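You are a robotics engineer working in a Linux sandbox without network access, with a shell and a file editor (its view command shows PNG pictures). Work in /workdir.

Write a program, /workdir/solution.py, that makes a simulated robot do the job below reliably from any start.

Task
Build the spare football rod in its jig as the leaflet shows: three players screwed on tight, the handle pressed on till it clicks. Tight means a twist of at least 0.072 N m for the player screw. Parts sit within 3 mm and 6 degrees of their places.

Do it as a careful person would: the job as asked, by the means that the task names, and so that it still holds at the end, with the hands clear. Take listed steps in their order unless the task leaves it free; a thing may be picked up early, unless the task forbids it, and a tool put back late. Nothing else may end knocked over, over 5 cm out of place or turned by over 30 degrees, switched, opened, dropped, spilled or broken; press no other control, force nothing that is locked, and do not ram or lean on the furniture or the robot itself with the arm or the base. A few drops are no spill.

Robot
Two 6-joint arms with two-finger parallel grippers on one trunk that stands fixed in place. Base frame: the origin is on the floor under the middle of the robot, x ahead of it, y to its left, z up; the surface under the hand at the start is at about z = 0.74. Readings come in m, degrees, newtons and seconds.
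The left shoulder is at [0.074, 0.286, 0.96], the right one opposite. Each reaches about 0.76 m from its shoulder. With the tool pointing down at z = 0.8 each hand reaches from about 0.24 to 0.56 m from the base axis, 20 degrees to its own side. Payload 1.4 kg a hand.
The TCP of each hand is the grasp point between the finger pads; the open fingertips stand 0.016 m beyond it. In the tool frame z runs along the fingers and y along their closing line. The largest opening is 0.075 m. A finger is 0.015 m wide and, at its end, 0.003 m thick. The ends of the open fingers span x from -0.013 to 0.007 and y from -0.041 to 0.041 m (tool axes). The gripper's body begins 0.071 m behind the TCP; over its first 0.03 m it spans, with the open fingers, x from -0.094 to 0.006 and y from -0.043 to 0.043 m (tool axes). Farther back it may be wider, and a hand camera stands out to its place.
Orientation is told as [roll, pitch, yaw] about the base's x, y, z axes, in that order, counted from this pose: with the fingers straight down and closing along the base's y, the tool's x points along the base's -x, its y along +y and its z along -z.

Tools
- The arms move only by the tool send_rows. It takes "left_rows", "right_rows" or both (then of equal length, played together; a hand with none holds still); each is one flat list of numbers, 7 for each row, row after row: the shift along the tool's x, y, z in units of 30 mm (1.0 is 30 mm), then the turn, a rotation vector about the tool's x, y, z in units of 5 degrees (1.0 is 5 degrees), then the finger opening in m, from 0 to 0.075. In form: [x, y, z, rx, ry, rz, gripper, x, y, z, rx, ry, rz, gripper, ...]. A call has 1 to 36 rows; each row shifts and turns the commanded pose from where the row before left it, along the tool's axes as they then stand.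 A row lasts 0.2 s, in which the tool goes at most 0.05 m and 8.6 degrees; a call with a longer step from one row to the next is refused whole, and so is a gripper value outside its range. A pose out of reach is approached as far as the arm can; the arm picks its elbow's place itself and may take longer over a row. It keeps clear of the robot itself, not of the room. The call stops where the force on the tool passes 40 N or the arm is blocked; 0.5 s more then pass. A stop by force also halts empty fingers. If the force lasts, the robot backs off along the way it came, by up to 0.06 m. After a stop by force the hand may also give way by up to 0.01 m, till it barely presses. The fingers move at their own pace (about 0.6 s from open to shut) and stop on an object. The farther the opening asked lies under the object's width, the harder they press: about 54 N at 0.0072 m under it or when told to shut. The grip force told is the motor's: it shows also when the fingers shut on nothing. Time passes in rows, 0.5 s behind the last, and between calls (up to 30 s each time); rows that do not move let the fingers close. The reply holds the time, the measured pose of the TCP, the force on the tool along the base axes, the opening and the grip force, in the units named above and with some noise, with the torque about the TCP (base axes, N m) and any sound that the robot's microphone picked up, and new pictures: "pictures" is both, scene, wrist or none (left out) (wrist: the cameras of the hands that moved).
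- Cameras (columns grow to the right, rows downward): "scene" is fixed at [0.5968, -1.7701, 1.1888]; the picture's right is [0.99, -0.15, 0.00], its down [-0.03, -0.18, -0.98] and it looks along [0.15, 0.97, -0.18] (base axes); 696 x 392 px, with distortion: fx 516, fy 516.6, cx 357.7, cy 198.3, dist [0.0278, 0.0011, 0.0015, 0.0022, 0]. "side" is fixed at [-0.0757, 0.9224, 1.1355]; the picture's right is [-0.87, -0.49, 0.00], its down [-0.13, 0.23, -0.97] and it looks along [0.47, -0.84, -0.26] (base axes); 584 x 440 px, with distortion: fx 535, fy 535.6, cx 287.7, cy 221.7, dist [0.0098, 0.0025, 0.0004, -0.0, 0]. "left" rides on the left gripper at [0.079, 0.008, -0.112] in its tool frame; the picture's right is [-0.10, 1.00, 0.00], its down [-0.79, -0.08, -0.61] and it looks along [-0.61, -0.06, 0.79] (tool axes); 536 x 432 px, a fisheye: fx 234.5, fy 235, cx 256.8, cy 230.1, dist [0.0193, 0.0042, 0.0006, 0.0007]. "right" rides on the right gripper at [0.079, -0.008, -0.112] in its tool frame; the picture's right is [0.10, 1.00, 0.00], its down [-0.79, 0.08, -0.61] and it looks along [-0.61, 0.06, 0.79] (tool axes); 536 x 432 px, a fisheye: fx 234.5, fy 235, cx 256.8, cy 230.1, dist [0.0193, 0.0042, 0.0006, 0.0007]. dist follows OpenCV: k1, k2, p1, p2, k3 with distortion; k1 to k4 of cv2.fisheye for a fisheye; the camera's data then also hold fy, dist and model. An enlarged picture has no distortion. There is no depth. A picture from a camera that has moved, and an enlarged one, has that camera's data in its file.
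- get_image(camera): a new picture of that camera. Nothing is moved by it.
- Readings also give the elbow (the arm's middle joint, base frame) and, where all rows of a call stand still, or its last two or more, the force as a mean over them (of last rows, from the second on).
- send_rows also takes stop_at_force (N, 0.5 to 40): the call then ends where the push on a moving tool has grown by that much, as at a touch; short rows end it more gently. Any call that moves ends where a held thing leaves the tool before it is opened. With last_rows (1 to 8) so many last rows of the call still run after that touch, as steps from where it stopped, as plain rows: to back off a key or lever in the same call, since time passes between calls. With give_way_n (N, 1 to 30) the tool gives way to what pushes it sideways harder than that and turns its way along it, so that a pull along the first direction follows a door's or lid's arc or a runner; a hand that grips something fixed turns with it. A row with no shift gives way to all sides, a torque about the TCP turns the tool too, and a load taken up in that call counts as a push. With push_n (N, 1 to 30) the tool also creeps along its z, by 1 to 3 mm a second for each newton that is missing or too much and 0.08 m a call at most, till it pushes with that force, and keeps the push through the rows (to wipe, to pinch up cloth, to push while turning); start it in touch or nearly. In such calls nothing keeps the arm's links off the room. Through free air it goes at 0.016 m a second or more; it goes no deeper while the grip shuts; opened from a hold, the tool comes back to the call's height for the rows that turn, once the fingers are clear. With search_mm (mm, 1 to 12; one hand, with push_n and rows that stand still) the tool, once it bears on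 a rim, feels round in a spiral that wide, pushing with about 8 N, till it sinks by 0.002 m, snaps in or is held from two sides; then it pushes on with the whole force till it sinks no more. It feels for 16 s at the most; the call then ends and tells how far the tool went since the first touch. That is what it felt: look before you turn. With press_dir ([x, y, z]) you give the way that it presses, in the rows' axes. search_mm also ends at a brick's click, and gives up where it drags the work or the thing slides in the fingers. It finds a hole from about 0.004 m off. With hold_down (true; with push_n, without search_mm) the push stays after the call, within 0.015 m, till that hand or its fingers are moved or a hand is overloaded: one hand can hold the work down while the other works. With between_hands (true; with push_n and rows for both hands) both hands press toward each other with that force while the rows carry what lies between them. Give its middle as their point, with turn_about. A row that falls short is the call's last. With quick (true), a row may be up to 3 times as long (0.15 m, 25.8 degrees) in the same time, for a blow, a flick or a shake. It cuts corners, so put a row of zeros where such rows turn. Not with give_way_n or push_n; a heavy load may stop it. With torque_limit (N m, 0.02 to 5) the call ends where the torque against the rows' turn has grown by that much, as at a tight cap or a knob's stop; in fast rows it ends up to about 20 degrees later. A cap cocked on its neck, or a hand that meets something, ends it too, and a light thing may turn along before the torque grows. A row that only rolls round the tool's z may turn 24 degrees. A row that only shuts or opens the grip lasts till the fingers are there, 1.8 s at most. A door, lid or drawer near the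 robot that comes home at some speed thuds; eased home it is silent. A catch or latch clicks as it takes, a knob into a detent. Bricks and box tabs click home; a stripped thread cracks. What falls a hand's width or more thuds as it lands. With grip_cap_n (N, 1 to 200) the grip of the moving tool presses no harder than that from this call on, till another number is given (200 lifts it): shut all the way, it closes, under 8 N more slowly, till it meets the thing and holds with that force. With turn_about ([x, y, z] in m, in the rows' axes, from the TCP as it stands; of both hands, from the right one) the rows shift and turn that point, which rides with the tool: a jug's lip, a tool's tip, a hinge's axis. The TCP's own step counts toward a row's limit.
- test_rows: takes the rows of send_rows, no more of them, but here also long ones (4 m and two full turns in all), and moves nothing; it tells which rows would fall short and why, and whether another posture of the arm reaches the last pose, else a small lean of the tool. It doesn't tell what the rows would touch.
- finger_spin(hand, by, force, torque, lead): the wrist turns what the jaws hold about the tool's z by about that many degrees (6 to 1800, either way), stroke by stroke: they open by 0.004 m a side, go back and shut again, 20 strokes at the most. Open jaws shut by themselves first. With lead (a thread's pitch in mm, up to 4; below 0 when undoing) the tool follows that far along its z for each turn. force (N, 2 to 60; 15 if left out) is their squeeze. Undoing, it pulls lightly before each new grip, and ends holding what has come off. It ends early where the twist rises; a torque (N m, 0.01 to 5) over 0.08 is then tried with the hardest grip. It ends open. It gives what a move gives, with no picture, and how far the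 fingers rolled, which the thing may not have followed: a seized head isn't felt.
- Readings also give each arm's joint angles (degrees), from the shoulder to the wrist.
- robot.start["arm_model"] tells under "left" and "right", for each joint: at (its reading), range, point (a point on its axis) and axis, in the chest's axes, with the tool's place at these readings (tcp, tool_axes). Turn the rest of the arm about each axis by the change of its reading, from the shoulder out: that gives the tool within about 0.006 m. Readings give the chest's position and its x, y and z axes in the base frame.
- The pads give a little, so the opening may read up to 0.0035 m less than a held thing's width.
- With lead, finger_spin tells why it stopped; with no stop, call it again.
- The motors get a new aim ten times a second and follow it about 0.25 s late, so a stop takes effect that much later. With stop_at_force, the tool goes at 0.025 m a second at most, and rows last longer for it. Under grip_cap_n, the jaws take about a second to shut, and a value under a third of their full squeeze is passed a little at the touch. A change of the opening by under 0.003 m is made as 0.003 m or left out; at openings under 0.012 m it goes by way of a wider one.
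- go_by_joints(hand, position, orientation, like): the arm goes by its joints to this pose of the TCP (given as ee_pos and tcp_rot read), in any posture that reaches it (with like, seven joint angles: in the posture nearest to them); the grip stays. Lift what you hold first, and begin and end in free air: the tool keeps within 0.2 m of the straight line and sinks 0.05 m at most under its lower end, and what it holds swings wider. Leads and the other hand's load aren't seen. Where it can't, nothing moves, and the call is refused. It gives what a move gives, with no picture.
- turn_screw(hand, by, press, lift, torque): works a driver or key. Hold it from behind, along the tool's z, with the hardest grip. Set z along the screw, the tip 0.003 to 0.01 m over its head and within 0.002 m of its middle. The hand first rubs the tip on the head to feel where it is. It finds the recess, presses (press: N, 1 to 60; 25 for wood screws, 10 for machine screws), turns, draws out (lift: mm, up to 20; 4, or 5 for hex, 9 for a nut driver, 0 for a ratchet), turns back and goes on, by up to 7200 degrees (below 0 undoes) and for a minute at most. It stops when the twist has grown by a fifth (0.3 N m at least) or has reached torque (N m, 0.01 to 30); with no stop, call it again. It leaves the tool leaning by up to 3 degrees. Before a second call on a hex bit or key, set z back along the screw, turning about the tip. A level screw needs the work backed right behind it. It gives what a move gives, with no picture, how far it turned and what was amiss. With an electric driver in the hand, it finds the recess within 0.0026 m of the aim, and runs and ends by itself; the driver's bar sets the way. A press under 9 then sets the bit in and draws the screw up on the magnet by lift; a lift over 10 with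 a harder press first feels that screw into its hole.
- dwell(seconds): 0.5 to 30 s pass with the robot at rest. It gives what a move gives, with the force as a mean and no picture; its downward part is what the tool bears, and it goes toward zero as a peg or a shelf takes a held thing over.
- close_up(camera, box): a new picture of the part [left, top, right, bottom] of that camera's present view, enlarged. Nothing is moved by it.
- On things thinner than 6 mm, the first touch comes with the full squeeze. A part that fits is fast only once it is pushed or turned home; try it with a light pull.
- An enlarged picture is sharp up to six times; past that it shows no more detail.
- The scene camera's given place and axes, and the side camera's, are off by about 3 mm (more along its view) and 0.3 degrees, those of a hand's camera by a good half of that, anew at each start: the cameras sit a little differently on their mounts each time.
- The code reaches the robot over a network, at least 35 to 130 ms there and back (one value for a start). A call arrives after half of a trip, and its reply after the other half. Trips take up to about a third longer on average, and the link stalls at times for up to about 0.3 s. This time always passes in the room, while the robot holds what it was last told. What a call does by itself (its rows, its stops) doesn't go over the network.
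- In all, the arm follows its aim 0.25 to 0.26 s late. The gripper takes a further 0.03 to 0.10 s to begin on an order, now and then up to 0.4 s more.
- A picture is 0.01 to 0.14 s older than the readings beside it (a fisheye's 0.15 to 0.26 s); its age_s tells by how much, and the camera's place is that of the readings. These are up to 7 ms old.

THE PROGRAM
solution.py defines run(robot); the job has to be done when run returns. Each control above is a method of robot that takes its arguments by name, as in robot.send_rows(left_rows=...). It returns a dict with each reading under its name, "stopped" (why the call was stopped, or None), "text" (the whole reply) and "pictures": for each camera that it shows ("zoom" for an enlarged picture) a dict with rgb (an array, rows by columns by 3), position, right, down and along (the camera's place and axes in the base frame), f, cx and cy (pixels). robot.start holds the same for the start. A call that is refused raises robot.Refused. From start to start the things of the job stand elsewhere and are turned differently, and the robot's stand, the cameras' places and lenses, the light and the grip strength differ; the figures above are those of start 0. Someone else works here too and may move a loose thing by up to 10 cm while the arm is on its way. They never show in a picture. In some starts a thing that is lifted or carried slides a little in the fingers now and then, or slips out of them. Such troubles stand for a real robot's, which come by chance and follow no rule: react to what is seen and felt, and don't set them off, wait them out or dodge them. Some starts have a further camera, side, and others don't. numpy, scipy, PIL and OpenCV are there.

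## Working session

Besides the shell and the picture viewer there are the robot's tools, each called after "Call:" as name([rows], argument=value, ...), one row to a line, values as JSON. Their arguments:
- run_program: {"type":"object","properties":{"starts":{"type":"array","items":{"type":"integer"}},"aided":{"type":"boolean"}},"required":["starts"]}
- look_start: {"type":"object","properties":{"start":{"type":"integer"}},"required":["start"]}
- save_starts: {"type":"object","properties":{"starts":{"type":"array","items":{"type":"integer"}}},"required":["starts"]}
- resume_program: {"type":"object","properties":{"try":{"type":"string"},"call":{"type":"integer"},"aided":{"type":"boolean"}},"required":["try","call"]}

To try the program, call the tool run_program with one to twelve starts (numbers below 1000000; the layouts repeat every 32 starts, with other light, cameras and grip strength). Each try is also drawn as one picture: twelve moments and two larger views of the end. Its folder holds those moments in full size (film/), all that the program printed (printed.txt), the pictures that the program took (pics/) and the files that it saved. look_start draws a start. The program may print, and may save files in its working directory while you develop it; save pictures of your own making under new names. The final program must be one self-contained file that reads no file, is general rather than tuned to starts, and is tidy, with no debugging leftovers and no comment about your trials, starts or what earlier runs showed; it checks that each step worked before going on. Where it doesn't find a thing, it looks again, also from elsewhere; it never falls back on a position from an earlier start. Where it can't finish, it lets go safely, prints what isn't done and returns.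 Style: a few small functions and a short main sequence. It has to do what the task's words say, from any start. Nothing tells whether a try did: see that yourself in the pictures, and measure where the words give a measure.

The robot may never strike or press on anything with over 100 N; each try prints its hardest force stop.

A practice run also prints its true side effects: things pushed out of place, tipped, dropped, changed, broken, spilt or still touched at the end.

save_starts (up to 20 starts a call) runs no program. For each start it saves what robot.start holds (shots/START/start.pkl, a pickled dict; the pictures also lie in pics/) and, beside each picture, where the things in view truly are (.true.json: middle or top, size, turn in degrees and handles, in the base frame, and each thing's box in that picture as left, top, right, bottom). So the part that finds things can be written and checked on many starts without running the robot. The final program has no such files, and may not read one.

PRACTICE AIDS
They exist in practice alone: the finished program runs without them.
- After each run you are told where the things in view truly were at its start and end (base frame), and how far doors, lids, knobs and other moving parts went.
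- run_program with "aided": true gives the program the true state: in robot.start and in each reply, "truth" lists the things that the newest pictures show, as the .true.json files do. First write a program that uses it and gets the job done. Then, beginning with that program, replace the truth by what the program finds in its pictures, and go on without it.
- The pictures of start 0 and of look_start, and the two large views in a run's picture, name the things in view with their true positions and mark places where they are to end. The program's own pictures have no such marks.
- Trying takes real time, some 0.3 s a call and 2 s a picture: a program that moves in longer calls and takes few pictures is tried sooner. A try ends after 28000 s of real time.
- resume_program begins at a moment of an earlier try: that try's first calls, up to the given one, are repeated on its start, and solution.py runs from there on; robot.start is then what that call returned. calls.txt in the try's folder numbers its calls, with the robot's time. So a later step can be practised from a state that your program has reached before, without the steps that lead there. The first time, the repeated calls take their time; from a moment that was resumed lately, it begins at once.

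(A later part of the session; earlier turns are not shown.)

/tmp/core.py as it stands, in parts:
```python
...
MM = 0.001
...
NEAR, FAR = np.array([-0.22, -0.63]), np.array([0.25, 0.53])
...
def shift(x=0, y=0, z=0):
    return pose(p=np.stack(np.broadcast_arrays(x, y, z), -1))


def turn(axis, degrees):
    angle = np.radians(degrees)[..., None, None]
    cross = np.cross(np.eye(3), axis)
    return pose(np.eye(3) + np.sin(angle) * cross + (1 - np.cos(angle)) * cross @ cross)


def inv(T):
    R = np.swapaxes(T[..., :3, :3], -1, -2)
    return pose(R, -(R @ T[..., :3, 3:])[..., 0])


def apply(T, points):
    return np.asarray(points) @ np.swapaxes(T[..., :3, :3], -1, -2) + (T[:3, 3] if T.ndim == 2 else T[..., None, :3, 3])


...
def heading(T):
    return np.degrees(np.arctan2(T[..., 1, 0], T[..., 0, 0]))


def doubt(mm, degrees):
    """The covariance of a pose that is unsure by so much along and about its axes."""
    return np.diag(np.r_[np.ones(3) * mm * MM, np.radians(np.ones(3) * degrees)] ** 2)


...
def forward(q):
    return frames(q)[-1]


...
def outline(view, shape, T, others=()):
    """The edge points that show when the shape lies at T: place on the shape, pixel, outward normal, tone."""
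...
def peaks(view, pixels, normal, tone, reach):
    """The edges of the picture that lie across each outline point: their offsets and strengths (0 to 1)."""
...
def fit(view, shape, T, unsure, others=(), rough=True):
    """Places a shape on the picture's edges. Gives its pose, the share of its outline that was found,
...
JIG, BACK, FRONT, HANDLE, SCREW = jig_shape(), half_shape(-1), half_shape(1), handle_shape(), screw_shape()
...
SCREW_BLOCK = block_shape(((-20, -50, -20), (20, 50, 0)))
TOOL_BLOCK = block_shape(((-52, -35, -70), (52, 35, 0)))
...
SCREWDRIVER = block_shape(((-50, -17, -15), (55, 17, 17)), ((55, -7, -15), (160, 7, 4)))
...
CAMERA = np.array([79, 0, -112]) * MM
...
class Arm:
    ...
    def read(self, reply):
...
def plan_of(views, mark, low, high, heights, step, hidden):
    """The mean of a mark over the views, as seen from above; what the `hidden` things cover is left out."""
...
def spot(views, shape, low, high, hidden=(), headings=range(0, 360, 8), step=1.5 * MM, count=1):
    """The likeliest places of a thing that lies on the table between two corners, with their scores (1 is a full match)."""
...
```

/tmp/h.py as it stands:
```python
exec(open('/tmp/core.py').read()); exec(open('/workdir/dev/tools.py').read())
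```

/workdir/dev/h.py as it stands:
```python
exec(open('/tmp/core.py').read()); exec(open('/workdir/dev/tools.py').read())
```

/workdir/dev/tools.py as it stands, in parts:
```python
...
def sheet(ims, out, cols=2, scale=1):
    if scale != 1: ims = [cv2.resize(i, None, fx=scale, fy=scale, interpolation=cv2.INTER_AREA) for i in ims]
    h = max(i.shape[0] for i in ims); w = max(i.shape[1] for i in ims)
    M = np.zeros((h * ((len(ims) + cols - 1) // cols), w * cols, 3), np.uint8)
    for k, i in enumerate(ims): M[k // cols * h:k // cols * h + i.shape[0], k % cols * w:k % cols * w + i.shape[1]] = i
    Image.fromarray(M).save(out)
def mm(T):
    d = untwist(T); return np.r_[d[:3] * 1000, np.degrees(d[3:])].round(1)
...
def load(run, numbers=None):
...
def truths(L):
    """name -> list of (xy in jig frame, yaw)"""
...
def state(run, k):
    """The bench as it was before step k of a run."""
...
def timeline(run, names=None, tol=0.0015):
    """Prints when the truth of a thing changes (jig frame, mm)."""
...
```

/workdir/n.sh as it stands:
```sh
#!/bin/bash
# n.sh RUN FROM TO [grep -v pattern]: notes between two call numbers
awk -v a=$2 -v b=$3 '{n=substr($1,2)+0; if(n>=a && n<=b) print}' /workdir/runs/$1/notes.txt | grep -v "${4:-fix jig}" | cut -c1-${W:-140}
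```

View /tmp/a.png

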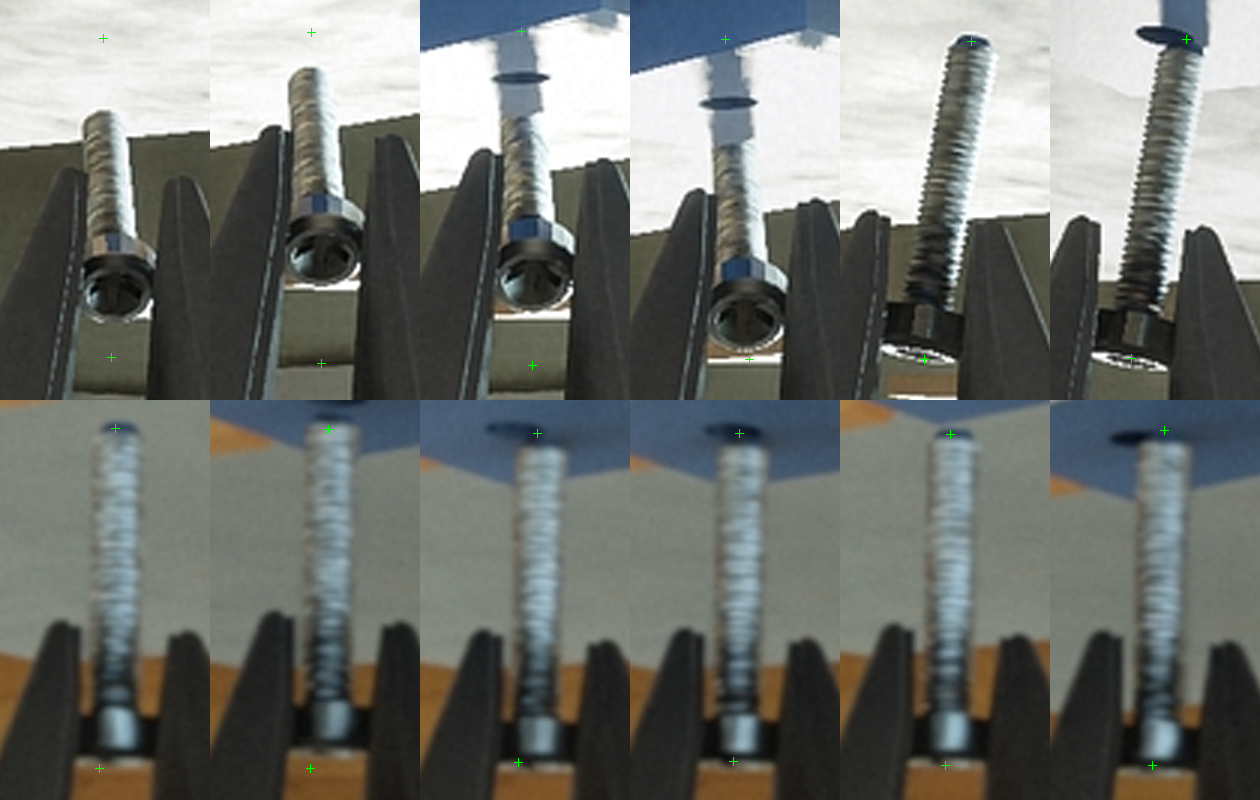

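```bash
cd /workdir && W=170 ./n.sh 032_start4 367 378 'fix jig' ; sed -n 372,379p runs/032_start4/calls.txt; cat > /tmp/t1.py <<'EOF'
exec(open('/workdir/dev/h.py').read())
M=pickle.load(open('/workdir/runs/032_start4/moves.pkl','rb'))
for m in M:
    if 372<=m['n']<=378 and m['hand']=='right':
        print(m['n'],m['q0'].round(1),len(m['aims']),m['aims'][0].round(1),m['aims'][-1].round(1),m['q'].round(1),m['force'])
        for q in m['aims'][[0,-1]]:
            x,_,z=apply(forward(q),[(-0.044,0,-0.06),CAMERA]).T; print('   ',x,z,np.hypot(x+.01,np.maximum(z+.182,0)))
EOF
python3 /tmp/t1.py; W=150 ./n.sh 032_start10 412 560 'fix jig\|refine\|peck\|tip' | cut -c1-170
```

```text
[367] v96 refine front 0.93 (-0.7 0.5 0.8 | 0.2 0.1 0.1) moved [-0.7  0.5  0.8  0.2  0.1  0.1]
[367] END [-0.7  0.5  0.8  0.2  0.1  0.1] astray 0.8
[367] STEP 10 setting the left screw clock 520.9 586.4
[370] v97 near screw 0.81 (71.0 -156.9 -39.2 | 0.0 4.3 -48.0) moved [-2.4 -1.2 -0.2  0.   0.   0. ]
[370] PLAN 13.2 right screw (71.0 -156.9 -39.2 | 0.0 4.3 -48.0) grip (14.5 -0.5 13.4 | -4.6 -19.9 91.6) 0.047 to (-147.5 -3.0 -39.2 | 0.0 4.3 60.0) False
[374] v98 near screw 0.85 (72.0 -157.4 -39.2 | 0.0 4.3 -48.0) moved [1.  0.4 0.1 0.  0.  0. ]
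[376] v99 near screw 0.81 (90.9 -180.9 -39.2 | 0.0 4.4 124.0) moved [ 30.1  -1.7   2.3 -13.    0.  171.5]
[377] TROUBLE setting the left screw the arm cannot go that way
[378] TROUBLE setting the left screw the arm cannot go that way
372 593.1 s send_rows
373 594.4 s send_rows
374 594.7 s close_up
375 597.2 s send_rows
376 597.6 s close_up
377 598.1 s test_rows
378 598.2 s test_rows
379 598.3 s test_rows
372 [24.3 61.2 42.  54.3 -1.9  0.6] 4 [23.8 63.3 41.3 53.2 -0.5 -3. ] [ 23.5  69.6  40.   49.1   4.9 -17.6] [ 23.6  68.8  40.4  49.    4.7 -17.2] [0.2, -0.6, -0.1]
    [0.528 0.408] [-0.051 -0.05 ] [0.553 0.438]
    [0.532 0.432] [-0.101 -0.098] [0.548 0.45 ]
373 [ 23.6  68.8  40.4  49.    4.7 -17.2] 3 [ 23.5  69.6  40.   49.1   4.9 -17.6] [ 23.5  69.6  40.   49.1   4.9 -17.6] [ 23.6  68.8  40.5  49.    4.7 -17.2] [-4.2, -1.1, -0.2]
    [0.532 0.432] [-0.101 -0.098] [0.548 0.45 ]
    [0.532 0.432] [-0.101 -0.098] [0.548 0.45 ]
375 [ 23.6  68.8  40.5  49.    4.7 -17.2] 8 [ 23.5  68.1  38.7  50.9   6.5 -15.4] [ 23.5  70.5  42.   46.8   4.4 -17.4] [ 23.7  69.6  42.1  47.    4.8 -17. ] [0.9, 1.1, 0.8]
    [0.532 0.429] [-0.081 -0.082] [0.551 0.451]
    [0.53 0.43] [-0.119 -0.114] [0.544 0.445]
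377 [ 23.7  69.6  42.1  47.    4.8 -17. ] 8 [ 25.1  84.   13.3 100.4  -3.4 173. ] [ 25.1  87.3  13.3  97.8  -5.4 171. ] [ 23.7  69.6  42.1  47.    4.8 -17. ] [0.9, 1.1, 0.8]
    [0.436 0.548] [-0.115 -0.104] [0.451 0.563]
    [0.438 0.546] [-0.144 -0.135] [0.449 0.558]
378 [ 23.7  69.6  42.1  47.    4.8 -17. ] 3 [ 25.1  87.3  13.3  97.8  -5.4 171. ] [ 25.1  87.3  13.3  97.8  -5.4 171. ] [ 23.7  69.6  42.1  47.    4.8 -17. ] [0.9, 1.1, 0.8]
    [0.438 0.546] [-0.144 -0.135] [0.449 0.558]
    [0.438 0.546] [-0.144 -0.135] [0.449 0.558]
[412] END gap 0.004343230795851161
[412] STEP 11 setting the right screw clock 630.2 581.8
[417] v96 near screw 0.63 (76.1 -204.7 -39.2 | 0.0 4.4 -108.0) moved [ 1.6 -0.   0.1  0.   0.   0. ]
[417] PLAN 12.1 right screw (76.1 -204.7 -39.2 | 0.0 4.4 -108.0) grip (14.5 -1.8 13.4 | -4.8 -24.9 92.0) 0.047 to (-122.5 -247.0 -39.2 | 0.0 4.3 -60.0
[421] v97 near screw 0.00 (98.7 -212.4 -39.2 | 0.0 4.3 -156.0) moved [  0.3  23.8   0.    3.6   0.  -47.9]
[421] TROUBLE setting the right screw it is not where it was
[427] v98 near screw 0.64 (76.1 -204.7 -39.2 | 0.0 4.4 -108.0) moved [0. 0. 0. 0. 0. 0.]
[427] PLAN 13.4 right screw (76.1 -204.7 -39.2 | 0.0 4.4 -108.0) grip (14.5 -1.8 13.4 | -4.8 -24.9 92.0) 0.047 to (-122.5 -247.0 -39.2 | 0.0 4.3 -60.0
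[431] v99 near screw 0.00 (69.3 -223.4 -39.2 | -0.0 4.3 -24.0) moved [19.8 -0.7  1.5 -6.4  0.  83.8]
[431] TROUBLE setting the right screw it is not where it was
[437] v100 near screw 0.00 (70.4 -225.4 -39.2 | 0.0 4.3 -164.0) moved [ 21.3   0.9   1.6   4.2   0.  -55.8]
[440] v101 near screw 0.77 (130.7 -289.1 -39.2 | 0.0 4.3 168.0) moved [ 63.2  77.9   4.8   6.4   0.  -83.8]
[440] PLAN 21.9 right screw (130.7 -289.1 -39.2 | 0.0 4.3 168.0) grip (4.0 0.8 12.4 | 1.2 -25.8 -165.6) 0.0219 to (-115.0 -305.0 -39.2 | 0.0 4.3 90.0)
[444] v102 near screw 0.83 (131.4 -289.1 -39.2 | 0.0 4.3 172.0) moved [-0.7 -0.2 -0.1 -0.3 -0.   4. ]
[448] v103 near screw 0.77 (129.4 -288.6 -39.2 | 0.0 4.3 172.0) moved [ 2.  -0.2  0.2  0.   0.   0. ]
[449] grip off [ 0.8  0.3  2.5 -1.2 -0.1  0.4] q [ 9. 73. 41. 30.  1.  3.]
[450] width 0.0082
[462] v104 near screw 0.88 (-116.1 -304.9 -39.2 | 0.0 4.3 84.0) moved [ 0.1  1.1  0.   0.5  0.  -6. ]
[462] PLAN 1.6 right screw (-116.1 -304.9 -39.2 | 0.0 4.3 84.0) grip (-2.5 0.0 11.3 | 0.0 42.4 180.0) 0.021 to (0.0 -190.0 45.0 | -135.0 90.0 0.0) Tru
[466] v105 near screw 0.90 (-116.6 -308.3 -39.2 | 0.0 4.4 80.0) moved [-3.4  0.2 -0.3  0.3 -0.  -4. ]
[468] v106 near screw 0.91 (-116.1 -308.9 -39.2 | 0.0 4.3 84.0) moved [-0.5 -0.6 -0.  -0.3  0.   4. ]
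[469] grip off [-0.4 -0.9  0.7  0.2  0.2  0.6] q [-10.  45. 116.  18.  40.  86.]
[470] width 0.0078
[488] deep [-0.2  0.6 -5.9  0.6 -0.1 -0. ]
[498] deep [ 2.  -1.2 -5.8 -0.3 -1.1  0.1]
[503] deep [-1.1 -2.6 -3.8 -0.1  0.1  0. ]
[514] deep [ 2.8 -2.3 -6.1 -0.9 -1.  -0.1]
[519] deep [-0.3  1.3 -5.2  1.   0.3  0.3]
[541] TROUBLE setting the right screw it did not go in
```

```bash
cd /workdir && cat > dev/t_end.py <<'EOF'
exec(open('/workdir/dev/h.py').read())
import re
for run in sys.argv[1:]:
    L=pickle.load(open(f'/workdir/runs/{run}/log.pkl','rb')); o=None
    for r in L:
        for t in r.get('truth') or []:
            if t['name']=='screw block' and o is None: o=np.array(t['centre'][:2])+(.06,.33)
    lines=open(f'/workdir/runs/{run}/notes.txt').read().split('\n'); out=[]
    for a,b in zip(lines,lines[1:]):
        m=re.match(r'\[\d+\] v(\d+) refine (back|front) ([\d.]+) \((\S+) (\S+)',a)
        if m and 'END [' in b:
            r=L[int(m[1])]; y=float(m[5])/1000
            t=min((t for t in r['truth'] if m[2] in t['name']),key=lambda t:np.hypot(t['centre'][0]-o[0]+.02,t['centre'][1]-o[1]-y))
            print(run[4:],m[2][0],m[3],b.split('END')[1],'| true',((np.array(t['centre'][:2])-o-(-.02,round(y/.19)*.19))*1000).round(),t['yaw']+90,t['tilt'],((np.array(t['foot_top_z'])-.784)*1000).round())
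EOF
python3 dev/t_end.py 031_start{0,10} 032_start{0,1,2,3,4,10}
```

```text
start0 b 0.70  [ 1.1 -0.  -1.7  0.3 -0.6 -0. ] astray 1.0 | true [-0. -0.] 0.0 0 [-14.   4.]
start0 b 0.82  [ 0.8  0.3 -0.7  0.2 -0.3  0.4] astray 0.7 | true [-0. -0.] 0.0 0 [-14.   4.]
start0 b 0.77  [ 0.4  0.1 -0.2  0.2  0.1 -0.2] astray 0.5 | true [-0. -0.] 0.0 0 [-14.   4.]
start0 f 0.79  [ 0.5 -1.2  0.4  0.1  0.4 -0.8] astray 1.6 | true [ 1. -1.] -1.0 0 [ 0. 14.]
start0 f 0.86  [-0.3 -0.1  0.2  0.1  0.1 -0.4] astray 0.5 | true [-0. -0.] 0.0 0 [ 0. 14.]
start0 f 0.75  [-0.1  0.1  0.1  0.7  0.2  0. ] astray 0.2 | true [-0. -0.] 0.0 0 [ 0. 14.]
start10 b 0.79  [ 1.2 -0.2 -1.3  0.6 -0.4 -0. ] astray 1.1 | true [0. 0.] 0.0 0 [-14.   4.]
start10 b 0.85  [ 0.2  0.2  0.1 -0.  -0.3 -0.1] astray 0.4 | true [ 0. -0.] 0.0 0 [-14.   4.]
start10 b 0.84  [ 0.7  0.4 -0.2  0.5 -0.2  0.1] astray 0.6 | true [ 0. -0.] 0.0 0 [-14.   4.]
start10 f 0.79  [-0.8  0.9  2.4 -0.6  2.9 -1.2] astray 3.1 | true [0. 1.] -1.0 2 [ 0. 18.]
start10 f 0.78  [-0.6 -0.2  0.4  0.1  0.2  0.3] astray 0.7 | true [-1.  0.] 0.0 0 [ 0. 14.]
start10 f 0.86  [ 0.4  0.5  0.8 -0.   0.5  0. ] astray 1.1 | true [ 1. -0.] 0.0 0 [ 0. 14.]
start10 f 0.86  [ 0.2 -0.9  0.6 -0.1  0.4  0.1] astray 1.2 | true [ 1. -1.] 0.0 0 [ 0. 14.]
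start0 b 0.70  [ 1.1  0.2 -1.6  0.3 -0.5  0.1] astray 0.9 | true [-0. -0.] 0.0 0 [-14.   4.]
start0 b 0.85  [ 1.2  0.  -0.4  0.1 -0.4 -0.1] astray 1.0 | true [-0. -0.] 0.0 0 [-14.   4.]
start0 b 0.79  [ 0.3 -0.2 -0.6  0.3 -0.2  0. ] astray 0.5 | true [-0. -0.] 0.0 0 [-14.   4.]
start0 f 0.79  [-0.2 -0.2 -0.1  0.2  0.  -0.4] astray 0.4 | true [-0. -0.] 0.0 0 [ 0. 14.]
start0 f 0.92  [ 0.3  0.2  0.1  0.1 -0.1 -0.3] astray 0.6 | true [-0. -0.] 0.0 0 [ 0. 14.]
start0 f 0.83  [ 0.4  0.2  0.7  0.5  0.4 -0.6] astray 1.3 | true [ 1. -0.] -1.0 0 [ 0. 14.]
start1 b 0.66  [-2.3 -0.1  0.1  0.4  3.  -0. ] astray 2.1 | true [-4.  0.] 0.0 3 [-15.  10.]
start1 b 0.70  [-0.5  0.3  0.3  0.2  0.4  0.1] astray 0.4 | true [-0.  0.] 0.0 0 [-14.   4.]
start2 b 0.89  [ 1.   0.2 -1.1  0.5 -0.5  0.3] astray 0.9 | true [-0.  0.] 0.0 0 [-14.   4.]
start2 b 0.86  [ 0.1  0.1 -0.2  0.3 -0.3  0.2] astray 0.3 | true [-0.  0.] 0.0 0 [-14.   4.]
start2 b 0.90  [ 0.5  0.3 -0.9  0.8 -0.3  0.2] astray 0.6 | true [-0.  1.] 0.0 0 [-14.   4.]
start2 f 0.84  [-0.2 -0.2  0.4 -0.   0.1 -0.3] astray 0.3 | true [-0.  0.] 0.0 0 [ 0. 14.]
start2 f 0.85  [-0.1  0.   0.4  0.1  0.3 -0.2] astray 0.4 | true [-0.  0.] 0.0 0 [ 0. 14.]
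start2 f 0.92  [ 0.3  0.2  0.3  0.4 -0.1 -0.4] astray 0.8 | true [-0.  0.] 0.0 0 [ 0. 14.]
start3 b 0.69  [ 1.   0.1 -1.3  0.4 -0.3  0.2] astray 0.8 | true [-0.  0.] 0.0 0 [-14.   4.]
start3 b 0.73  [-2.9 -0.1  0.6  0.2  3.2  0.1] astray 2.3 | true [-4. -0.] 0.0 3 [-15.  10.]
start3 b 0.78  [ 0.5 -0.  -0.6  0.1 -0.4 -0.2] astray 0.5 | true [-0. -0.] 0.0 0 [-14.   4.]
start3 b 0.72  [ 0.7 -0.3 -0.1  0.4 -0.1 -0.2] astray 0.7 | true [-0. -0.] 0.0 0 [-14.   4.]
start3 f 0.74  [-0.3 -0.1  0.5 -0.1  0.5 -0.4] astray 0.5 | true [-0.  0.] 0.0 0 [ 0. 14.]
start3 f 0.76  [-2.8 -0.5  2.3 -0.3  1.4 -0.5] astray 2.3 | true [-1. -0.] 0.0 0 [ 0. 14.]
start3 f 0.81  [-0.2 -0.3 -0.2 -0.   0.1  0. ] astray 0.4 | true [-1. -0.] 0.0 0 [ 0. 14.]
start3 f 0.76  [ 0.3 -0.6 -0.2 -0.1 -0.2 -0.5] astray 0.8 | true [-0. -0.] -1.0 0 [ 0. 14.]
start4 b 0.69  [ 0.8 -0.2 -1.3  0.6 -0.3  0.2] astray 0.8 | true [-1.  0.] 0.0 0 [-14.   4.]
start4 b 0.73  [-0.2 -0.4  0.  -0.  -0.1  0.1] astray 0.5 | true [-0. -0.] 0.0 0 [-14.   4.]
start4 b 0.65  [ 1.1 -0.  -1.3  0.5 -0.3 -0. ] astray 1.0 | true [-0. -0.] 0.0 0 [-14.   4.]
start4 f 0.78  [-0.8  0.6  0.3  0.2  0.5 -0.2] astray 1.0 | true [-1.  1.] 0.0 0 [ 0. 14.]
start4 f 0.90  [ 0.2  0.2  0.7  0.1 -0.   0.3] astray 0.8 | true [ 1. -0.] 0.0 0 [ 0. 14.]
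start4 f 0.93  [-0.7  0.5  0.8  0.2  0.1  0.1] astray 0.8 | true [-0.  1.] 0.0 0 [ 0. 14.]
start10 b 0.77  [ 0.9 -0.3 -1.5  0.5 -0.6  0.1] astray 1.1 | true [0. 0.] 0.0 0 [-14.   4.]
start10 b 0.86  [ 0.4 -0.1 -0.1 -0.1 -0.3 -0.2] astray 0.3 | true [ 0. -0.] 0.0 0 [-14.   4.]
start10 b 0.81  [ 0.2 -0.5 -0.1  0.4 -0.1 -0.2] astray 0.6 | true [ 0. -0.] 0.0 0 [-14.   4.]
start10 f 0.86  [-0.2  0.5  0.3  0.1  0.3 -0.4] astray 1.0 | true [0. 1.] 0.0 0 [ 0. 14.]
start10 f 0.87  [ 0.5 -0.9  0.3  0.3  0.2 -0.1] astray 1.2 | true [ 1. -1.] 0.0 0 [ 0. 14.]
start10 f 0.83  [ 0.1 -0.5 -0.1  0.3  0.1 -0.2] astray 0.6 | true [ 0. -0.] 0.0 0 [ 0. 14.]
```

```bash
cd /workdir && for s in 0 2 3 4 10; do python3 -c "
exec(open('/workdir/dev/h.py').read())
timeline('032_start$s',['steel rod'],0.0005)" | cut -c1-70 | tail -3; grep -A3 "push (0, 2" runs/032_start$s/notes.txt | grep END;  grep "^\[[0-9]*\] END" runs/032_start$s/notes.txt | grep -v "astray\|gap" | head -1; done
```

```text
v67 [269] drilled steel rod [  0. -30.   0.] 0.0 {'tilt': 90, 'foot_to
v104 [451] drilled steel rod [ -1. -30.   0.] 0.0 {'tilt': 90, 'foot_t
v106 [457] drilled steel rod [  1. -30.   0.] 180.0 {'tilt': 90, 'foot
[269] END [ 0.7 -0.2  0.1  1.4 -0.   0. ]
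[269] END [ 0.7 -0.2  0.1  1.4 -0.   0. ]
v334 [1383] drilled steel rod [ -1. -31.   0.] 5.0 {'tilt': 90, 'foot_
v357 [1639] drilled steel rod [ -1. -30.   0.] 174.0 {'tilt': 90, 'foo
v380 [1808] drilled steel rod [ -1. -29.   0.] -3.0 {'tilt': 90, 'foot
[971] END [ 0.4 -0.2 -0.   4.3  0.   0. ]
[971] END [ 0.4 -0.2 -0.   4.3  0.   0. ]
v139 [551] drilled steel rod [  2. -37.   9.] -166.0 {'tilt': 90, 'foo
v140 [563] drilled steel rod [  1. -30.   0.] 86.0 {'tilt': 90, 'foot_
v160 [669] drilled steel rod [  0. -30.   0.] -178.0 {'tilt': 90, 'foo
[563] END [ 0.5 -0.1  0.   3.   0.  -0. ]
[563] END [ 0.5 -0.1  0.   3.   0.  -0. ]
v70 [262] drilled steel rod [  1. -29.   0.] 8.0 {'tilt': 90, 'foot_to
v76 [285] drilled steel rod [  0. -29.   0.] 174.0 {'tilt': 90, 'foot_
v94 [360] drilled steel rod [  0. -30.   0.] 180.0 {'tilt': 90, 'foot_
[262] END [ 0.4 -0.2  0.   4.3  0.  -0. ]
[262] END [ 0.4 -0.2  0.   4.3  0.  -0. ]
v58 [214] drilled steel rod [  1. -36.  12.] 143.0 {'tilt': 90, 'foot_
v59 [229] drilled steel rod [  1. -30.   0.] 8.0 {'tilt': 90, 'foot_to
v65 [259] drilled steel rod [  0. -30.   0.] -53.0 {'tilt': 90, 'foot_
[229] END [ 0.5 -0.4  0.3  2.1  0.   0. ]
[229] END [ 0.5 -0.4  0.3  2.1  0.   0. ]
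```

```bash
cd /workdir
cat >> dev/tools.py <<'EOF'
def survey_views(run):
    """The views of a run's first survey, with the eyes that the jig fixes gave; and the truths."""
    L0 = pickle.load(open(f'/workdir/runs/{run}/log.pkl', 'rb')); n1 = pickle.loads(pickle.load(open(f'/workdir/runs/{run}/states.pkl', 'rb'))[1])['n']
    ks = [k for k, r in enumerate(L0) if r['n'] > n1][:14]; L = load(run, ks)
    for k in ks:
        for tag, name, eye, T0, T, share in L[k]['items']:
            if tag == 'fix' and share >= .55: L[k]['view'].eye = inv(T) @ eye
    return [L[k]['view'] for k in ks], truths(L0[:ks[-1]])
EOF
cat > /tmp/t1.py <<'EOF'
exec(open('/workdir/dev/h.py').read())
ims=[]
for run in sys.argv[1:]:
    views,tr=survey_views(run); b=state(run,2); known=[t for t in b.things if t.shape in (JIG,BACK,FRONT,HANDLE,SCREWDRIVER)]
    for shape in (TOOL_BLOCK,SCREW_BLOCK):
        for score,T in spot(views,shape,NEAR,FAR,known,range(0,360,3),count=3):
            v=max(views,key=lambda v:len(outline(v,shape,T,known)[0]))
            T2,share,_=fit(v,shape,T,doubt((6,6,1),(.5,.5,6)),known)
            print(run,'TS'[shape is SCREW_BLOCK],'%.2f'%score,(T[:2,3]*1000).round(),heading(T).round()%180,'-> %.2f'%share,(T2[:3,3]*1000).round(),heading(T2).round()%180)
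    P=plan_of(views,'wood',NEAR,np.array([.25,-.1]),(20,),.002,known); Q=plan_of(views,'wood',NEAR,np.array([.25,-.1]),(0,70),.002,known)
    ims+=[np.repeat((np.vstack([P,Q])*255).astype(np.uint8)[...,None],3,2)]
sheet(ims,'/tmp/a.png',6,.8)
EOF
python3 /tmp/t1.py 032_start{0,1,2,3,4,10}
```

```text
032_start0 T 0.89 [  53. -482.] 177.0 -> 0.96 [  53. -483.   25.] 0.0
032_start0 T 0.38 [  41. -528.] 99.0 -> 0.20 [  38. -531.   26.] 95.0
032_start0 T 0.37 [ -58. -326.] 102.0 -> 0.34 [ -61. -324.   26.] 90.0
032_start0 S 0.79 [ -60. -330.] 177.0 -> 1.00 [ -62. -331.  -25.] 0.0
032_start0 S 0.66 [  52. -456.] 90.0 -> 0.56 [  49. -468.  -23.] 90.0
032_start0 S 0.64 [  14. -488.] 168.0 -> 0.19 [  18. -485.  -24.] 162.0
032_start1 T 0.83 [  53. -486.] 3.0 -> 1.00 [  53. -487.   26.] 0.0
032_start1 T 0.51 [  50. -441.] 3.0 -> 0.18 [  52. -452.   26.] 1.0
032_start1 T 0.47 [  43. -534.] 105.0 -> 0.16 [  38. -535.   26.] 94.0
032_start1 S 0.67 [ -44. -262.] 90.0 -> 0.17 [ -46. -260.  -24.] 90.0
032_start1 S 0.63 [  16. -471.] 165.0 -> 0.22 [  20. -472.  -24.] 0.0
032_start1 S 0.61 [  52. -453.] 72.0 -> 0.28 [  49. -447.  -24.] 89.0
032_start2 T 0.62 [  40. -502.] 144.0 -> 0.21 [  50. -505.   26.] 144.0
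032_start2 T 0.39 [ -56. -320.] 102.0 -> 0.36 [ -60. -326.   26.] 90.0
032_start2 T 0.29 [  52. -456.] 36.0 -> 0.11 [  54. -461.   26.] 32.0
032_start2 S 0.82 [ -61. -332.] 0.0 -> 1.00 [ -62. -333.  -24.] 0.0
032_start2 S 0.75 [  16. -480.] 177.0 -> 0.27 [  20. -488.  -24.] 0.0
032_start2 S 0.65 [  77. -513.] 111.0 -> 0.15 [  64. -515.  -24.] 117.0
032_start3 T 0.80 [  53. -480.] 177.0 -> 0.91 [  53. -481.   26.] 0.0
032_start3 T 0.43 [ -52. -318.] 63.0 -> 0.19 [ -57. -332.   26.] 76.0
032_start3 T 0.36 [  49. -526.] 171.0 -> 0.16 [  52. -524.   26.] 176.0
032_start3 S 0.80 [ -58. -330.] 177.0 -> 1.00 [ -62. -330.  -23.] 0.0
032_start3 S 0.70 [  20. -479.] 177.0 -> 0.19 [  21. -479.  -24.] 1.0
032_start3 S 0.65 [  50. -501.] 90.0 -> 0.16 [  51. -494.  -24.] 92.0
032_start4 T 0.87 [  52. -486.] 0.0 -> 1.00 [  53. -486.   26.] 0.0
032_start4 T 0.49 [  58. -440.] 117.0 -> 0.13 [  64. -438.   26.] 113.0
032_start4 T 0.38 [ -52. -318.] 96.0 -> 0.32 [ -60. -325.   26.] 90.0
032_start4 S 0.81 [ -61. -332.] 0.0 -> 1.00 [ -62. -331.  -24.] 0.0
032_start4 S 0.62 [  13. -480.] 162.0 -> 0.12 [  15. -472.  -24.] 158.0
032_start4 S 0.61 [  35. -510.] 87.0 -> 0.38 [  48. -501.  -23.] 90.0
032_start10 T 0.90 [  49. -486.] 0.0 -> 1.00 [  50. -487.   25.] 0.0
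032_start10 T 0.42 [  41. -440.] 75.0 -> 0.37 [  34. -450.   26.] 88.0
032_start10 T 0.34 [ -55. -318.] 66.0 -> 0.16 [ -55. -319.   26.] 66.0
032_start10 S 0.82 [ -61. -332.] 177.0 -> 1.00 [ -60. -330.  -24.] 0.0
032_start10 S 0.63 [  13. -482.] 162.0 -> 0.14 [  15. -486.  -24.] 159.0
032_start10 S 0.62 [ 103. -474.] 39.0 -> 0.27 [ 102. -475.  -24.] 61.0
```

View /tmp/a.png

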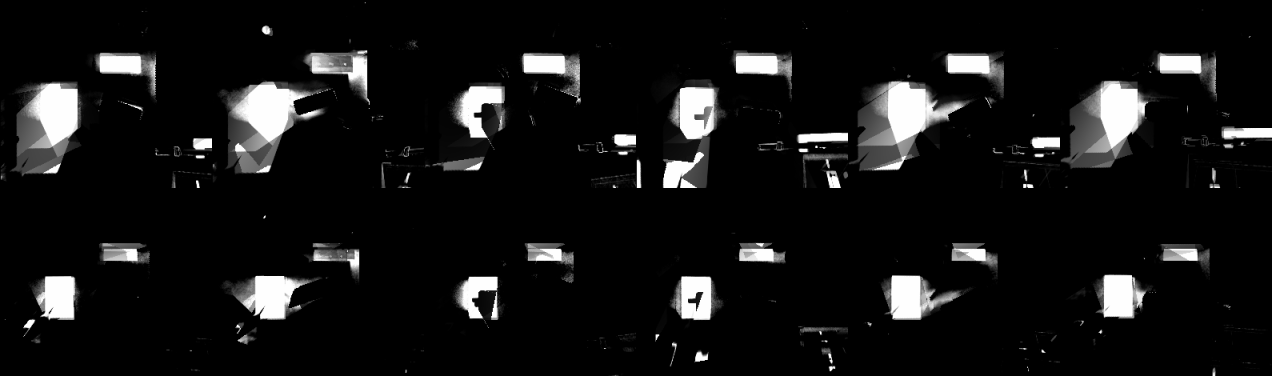

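```bash
cd /workdir && cat > /tmp/t1.py <<'EOF'
exec(open('/workdir/dev/h.py').read())
for run in sys.argv[1:]:
    L0=pickle.load(open(f'/workdir/runs/{run}/log.pkl','rb'))
    ks=[k for k,r in enumerate(L0) if r['items'] and r['items'][0][:2]==('refine','screw') and r['items'][0][3][2,3]>.052]
    ks=[k for k in ks if k-1 not in ks and L0[k-1]['items'][0][0]=='near']; L=load(run,ks)
    for k in ks:
        r=L[k]; _,_,eye,T0,T,share=r['items'][0]; v=r['view']; out=[]
        tr=[t['tilt'] for t in r['truth'] if t['name']=='player screw' and t['centre'][2]>.81]
        for a in (-45,-30,-15,0,15,30,45):
            G=T0@shift(x=2*MM)@turn(Y,a)@shift(x=-2*MM)
            T,share,_=fit(v,SCREW,G,doubt((1.5,.7,1.5),(.1,5,2)))
            P,uv,n,tone=outline(v,SCREW,T); off,st=peaks(v,uv,n,tone,3); ok=((np.abs(off)<1.3)&(st>.25)).any(1)
            head=P[:,0]<.0042; tip=P[:,0]>.0305
            out.append('%3.0f:%2.0f/%2.0f/%2.0f'%(mm(inv(T0)@T)[4],share*99,ok[head].mean()*99,ok[tip].mean()*99 if tip.any() else 0))
        print(run[4:],k,tr,' '.join(out))
EOF
python3 /tmp/t1.py 032_start{0,2,3,10}
```

```text
start0 111 [47] -52:61/59/73 -32:46/50/60 -15:42/37/99  -1:54/40/72  27:89/66/81  38:89/77/81  50:92/89/89
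start0 122 [6] -30:66/85/81 -30:68/99/72 -15:61/50/99   5:75/99/99  21:65/79/50  36:79/72/72  39:75/89/79
start0 131 [8] -44:74/71/91 -21:70/44/79  -3:75/14/90   6:87/90/66  12:83/81/99  39:75/50/79  58:84/90/79
start0 136 [8] -44:72/62/74 -25:74/71/89  -8:81/99/99  11:85/99/99  12:92/99/91  35:79/90/99  51:88/81/55
start0 140 [4] -44:81/99/77 -23:82/85/99  -7:90/71/59   7:90/81/91  18:95/99/99  36:86/90/99  50:80/71/66
start0 165 [6] -41:76/57/82 -29:81/87/94 -13:81/79/79   3:93/99/99  12:93/99/99  35:89/36/90  52:82/50/99
start0 170 [8] -46:75/85/78 -30:80/50/94   2:93/99/91   5:92/89/91  22:80/45/99  32:65/54/90  56:81/50/74
start0 176 [7] -44:77/74/74 -33:77/37/77   2:88/99/99   2:89/99/99  13:92/99/91  34:86/82/90  57:77/72/74
start2 288 [3] -47:68/79/65 -19:81/99/99 -11:80/99/99  11:88/99/99  12:85/99/91  36:93/77/99  57:62/77/99
start2 305 [3] -36:81/40/90 -24:78/40/99   4:86/99/91   6:82/79/99  11:86/99/91  35:88/77/72  54:81/44/82
start2 314 [2] -47:81/99/65 -20:73/57/89   0:93/99/91   9:95/99/74  13:85/99/74  22:86/66/74  55:77/66/85
start3 185 [5] -28:77/59/72 -26:77/59/72 -15:83/50/99   3:87/99/91   8:86/77/82  29:78/87/45  55:83/33/99
start3 200 [3] -31:56/40/99 -22:56/40/73  -7:57/ 0/99   7:69/89/91  11:73/66/99  35:77/88/50  61:73/50/99
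start3 223 [6] -33:72/40/94 -22:59/16/69 -10:69/ 0/79   6:78/87/91   8:75/74/74  35:74/50/54  55:71/28/79
start3 246 [9] -52:56/40/66 -24:57/59/81 -15:69/79/77   5:87/99/91  11:82/77/82  38:54/99/30  56:64/50/69
start3 284 [5] -48:62/82/70 -25:59/40/52  -9:61/ 0/89   6:72/87/91  10:72/77/91  44:86/74/40  61:74/22/57
start10 91 [3] -46:93/87/94 -30:90/62/89  -8:92/42/99   5:82/81/99  12:90/81/82  22:88/99/82  56:86/72/79
start10 107 [1] -45:86/71/90 -24:78/50/99   2:74/38/82   5:89/82/91  10:80/82/74  35:90/58/79  57:71/41/74
start10 145 [4] -30:78/82/76 -25:81/99/74 -15:77/71/99   8:74/50/99  11:80/99/82  39:84/81/89  55:92/81/89
start10 168 [3] -42:82/50/90 -18:86/71/89  -3:75/37/99   8:85/91/66  12:85/82/74  40:93/90/99  52:90/72/89
```

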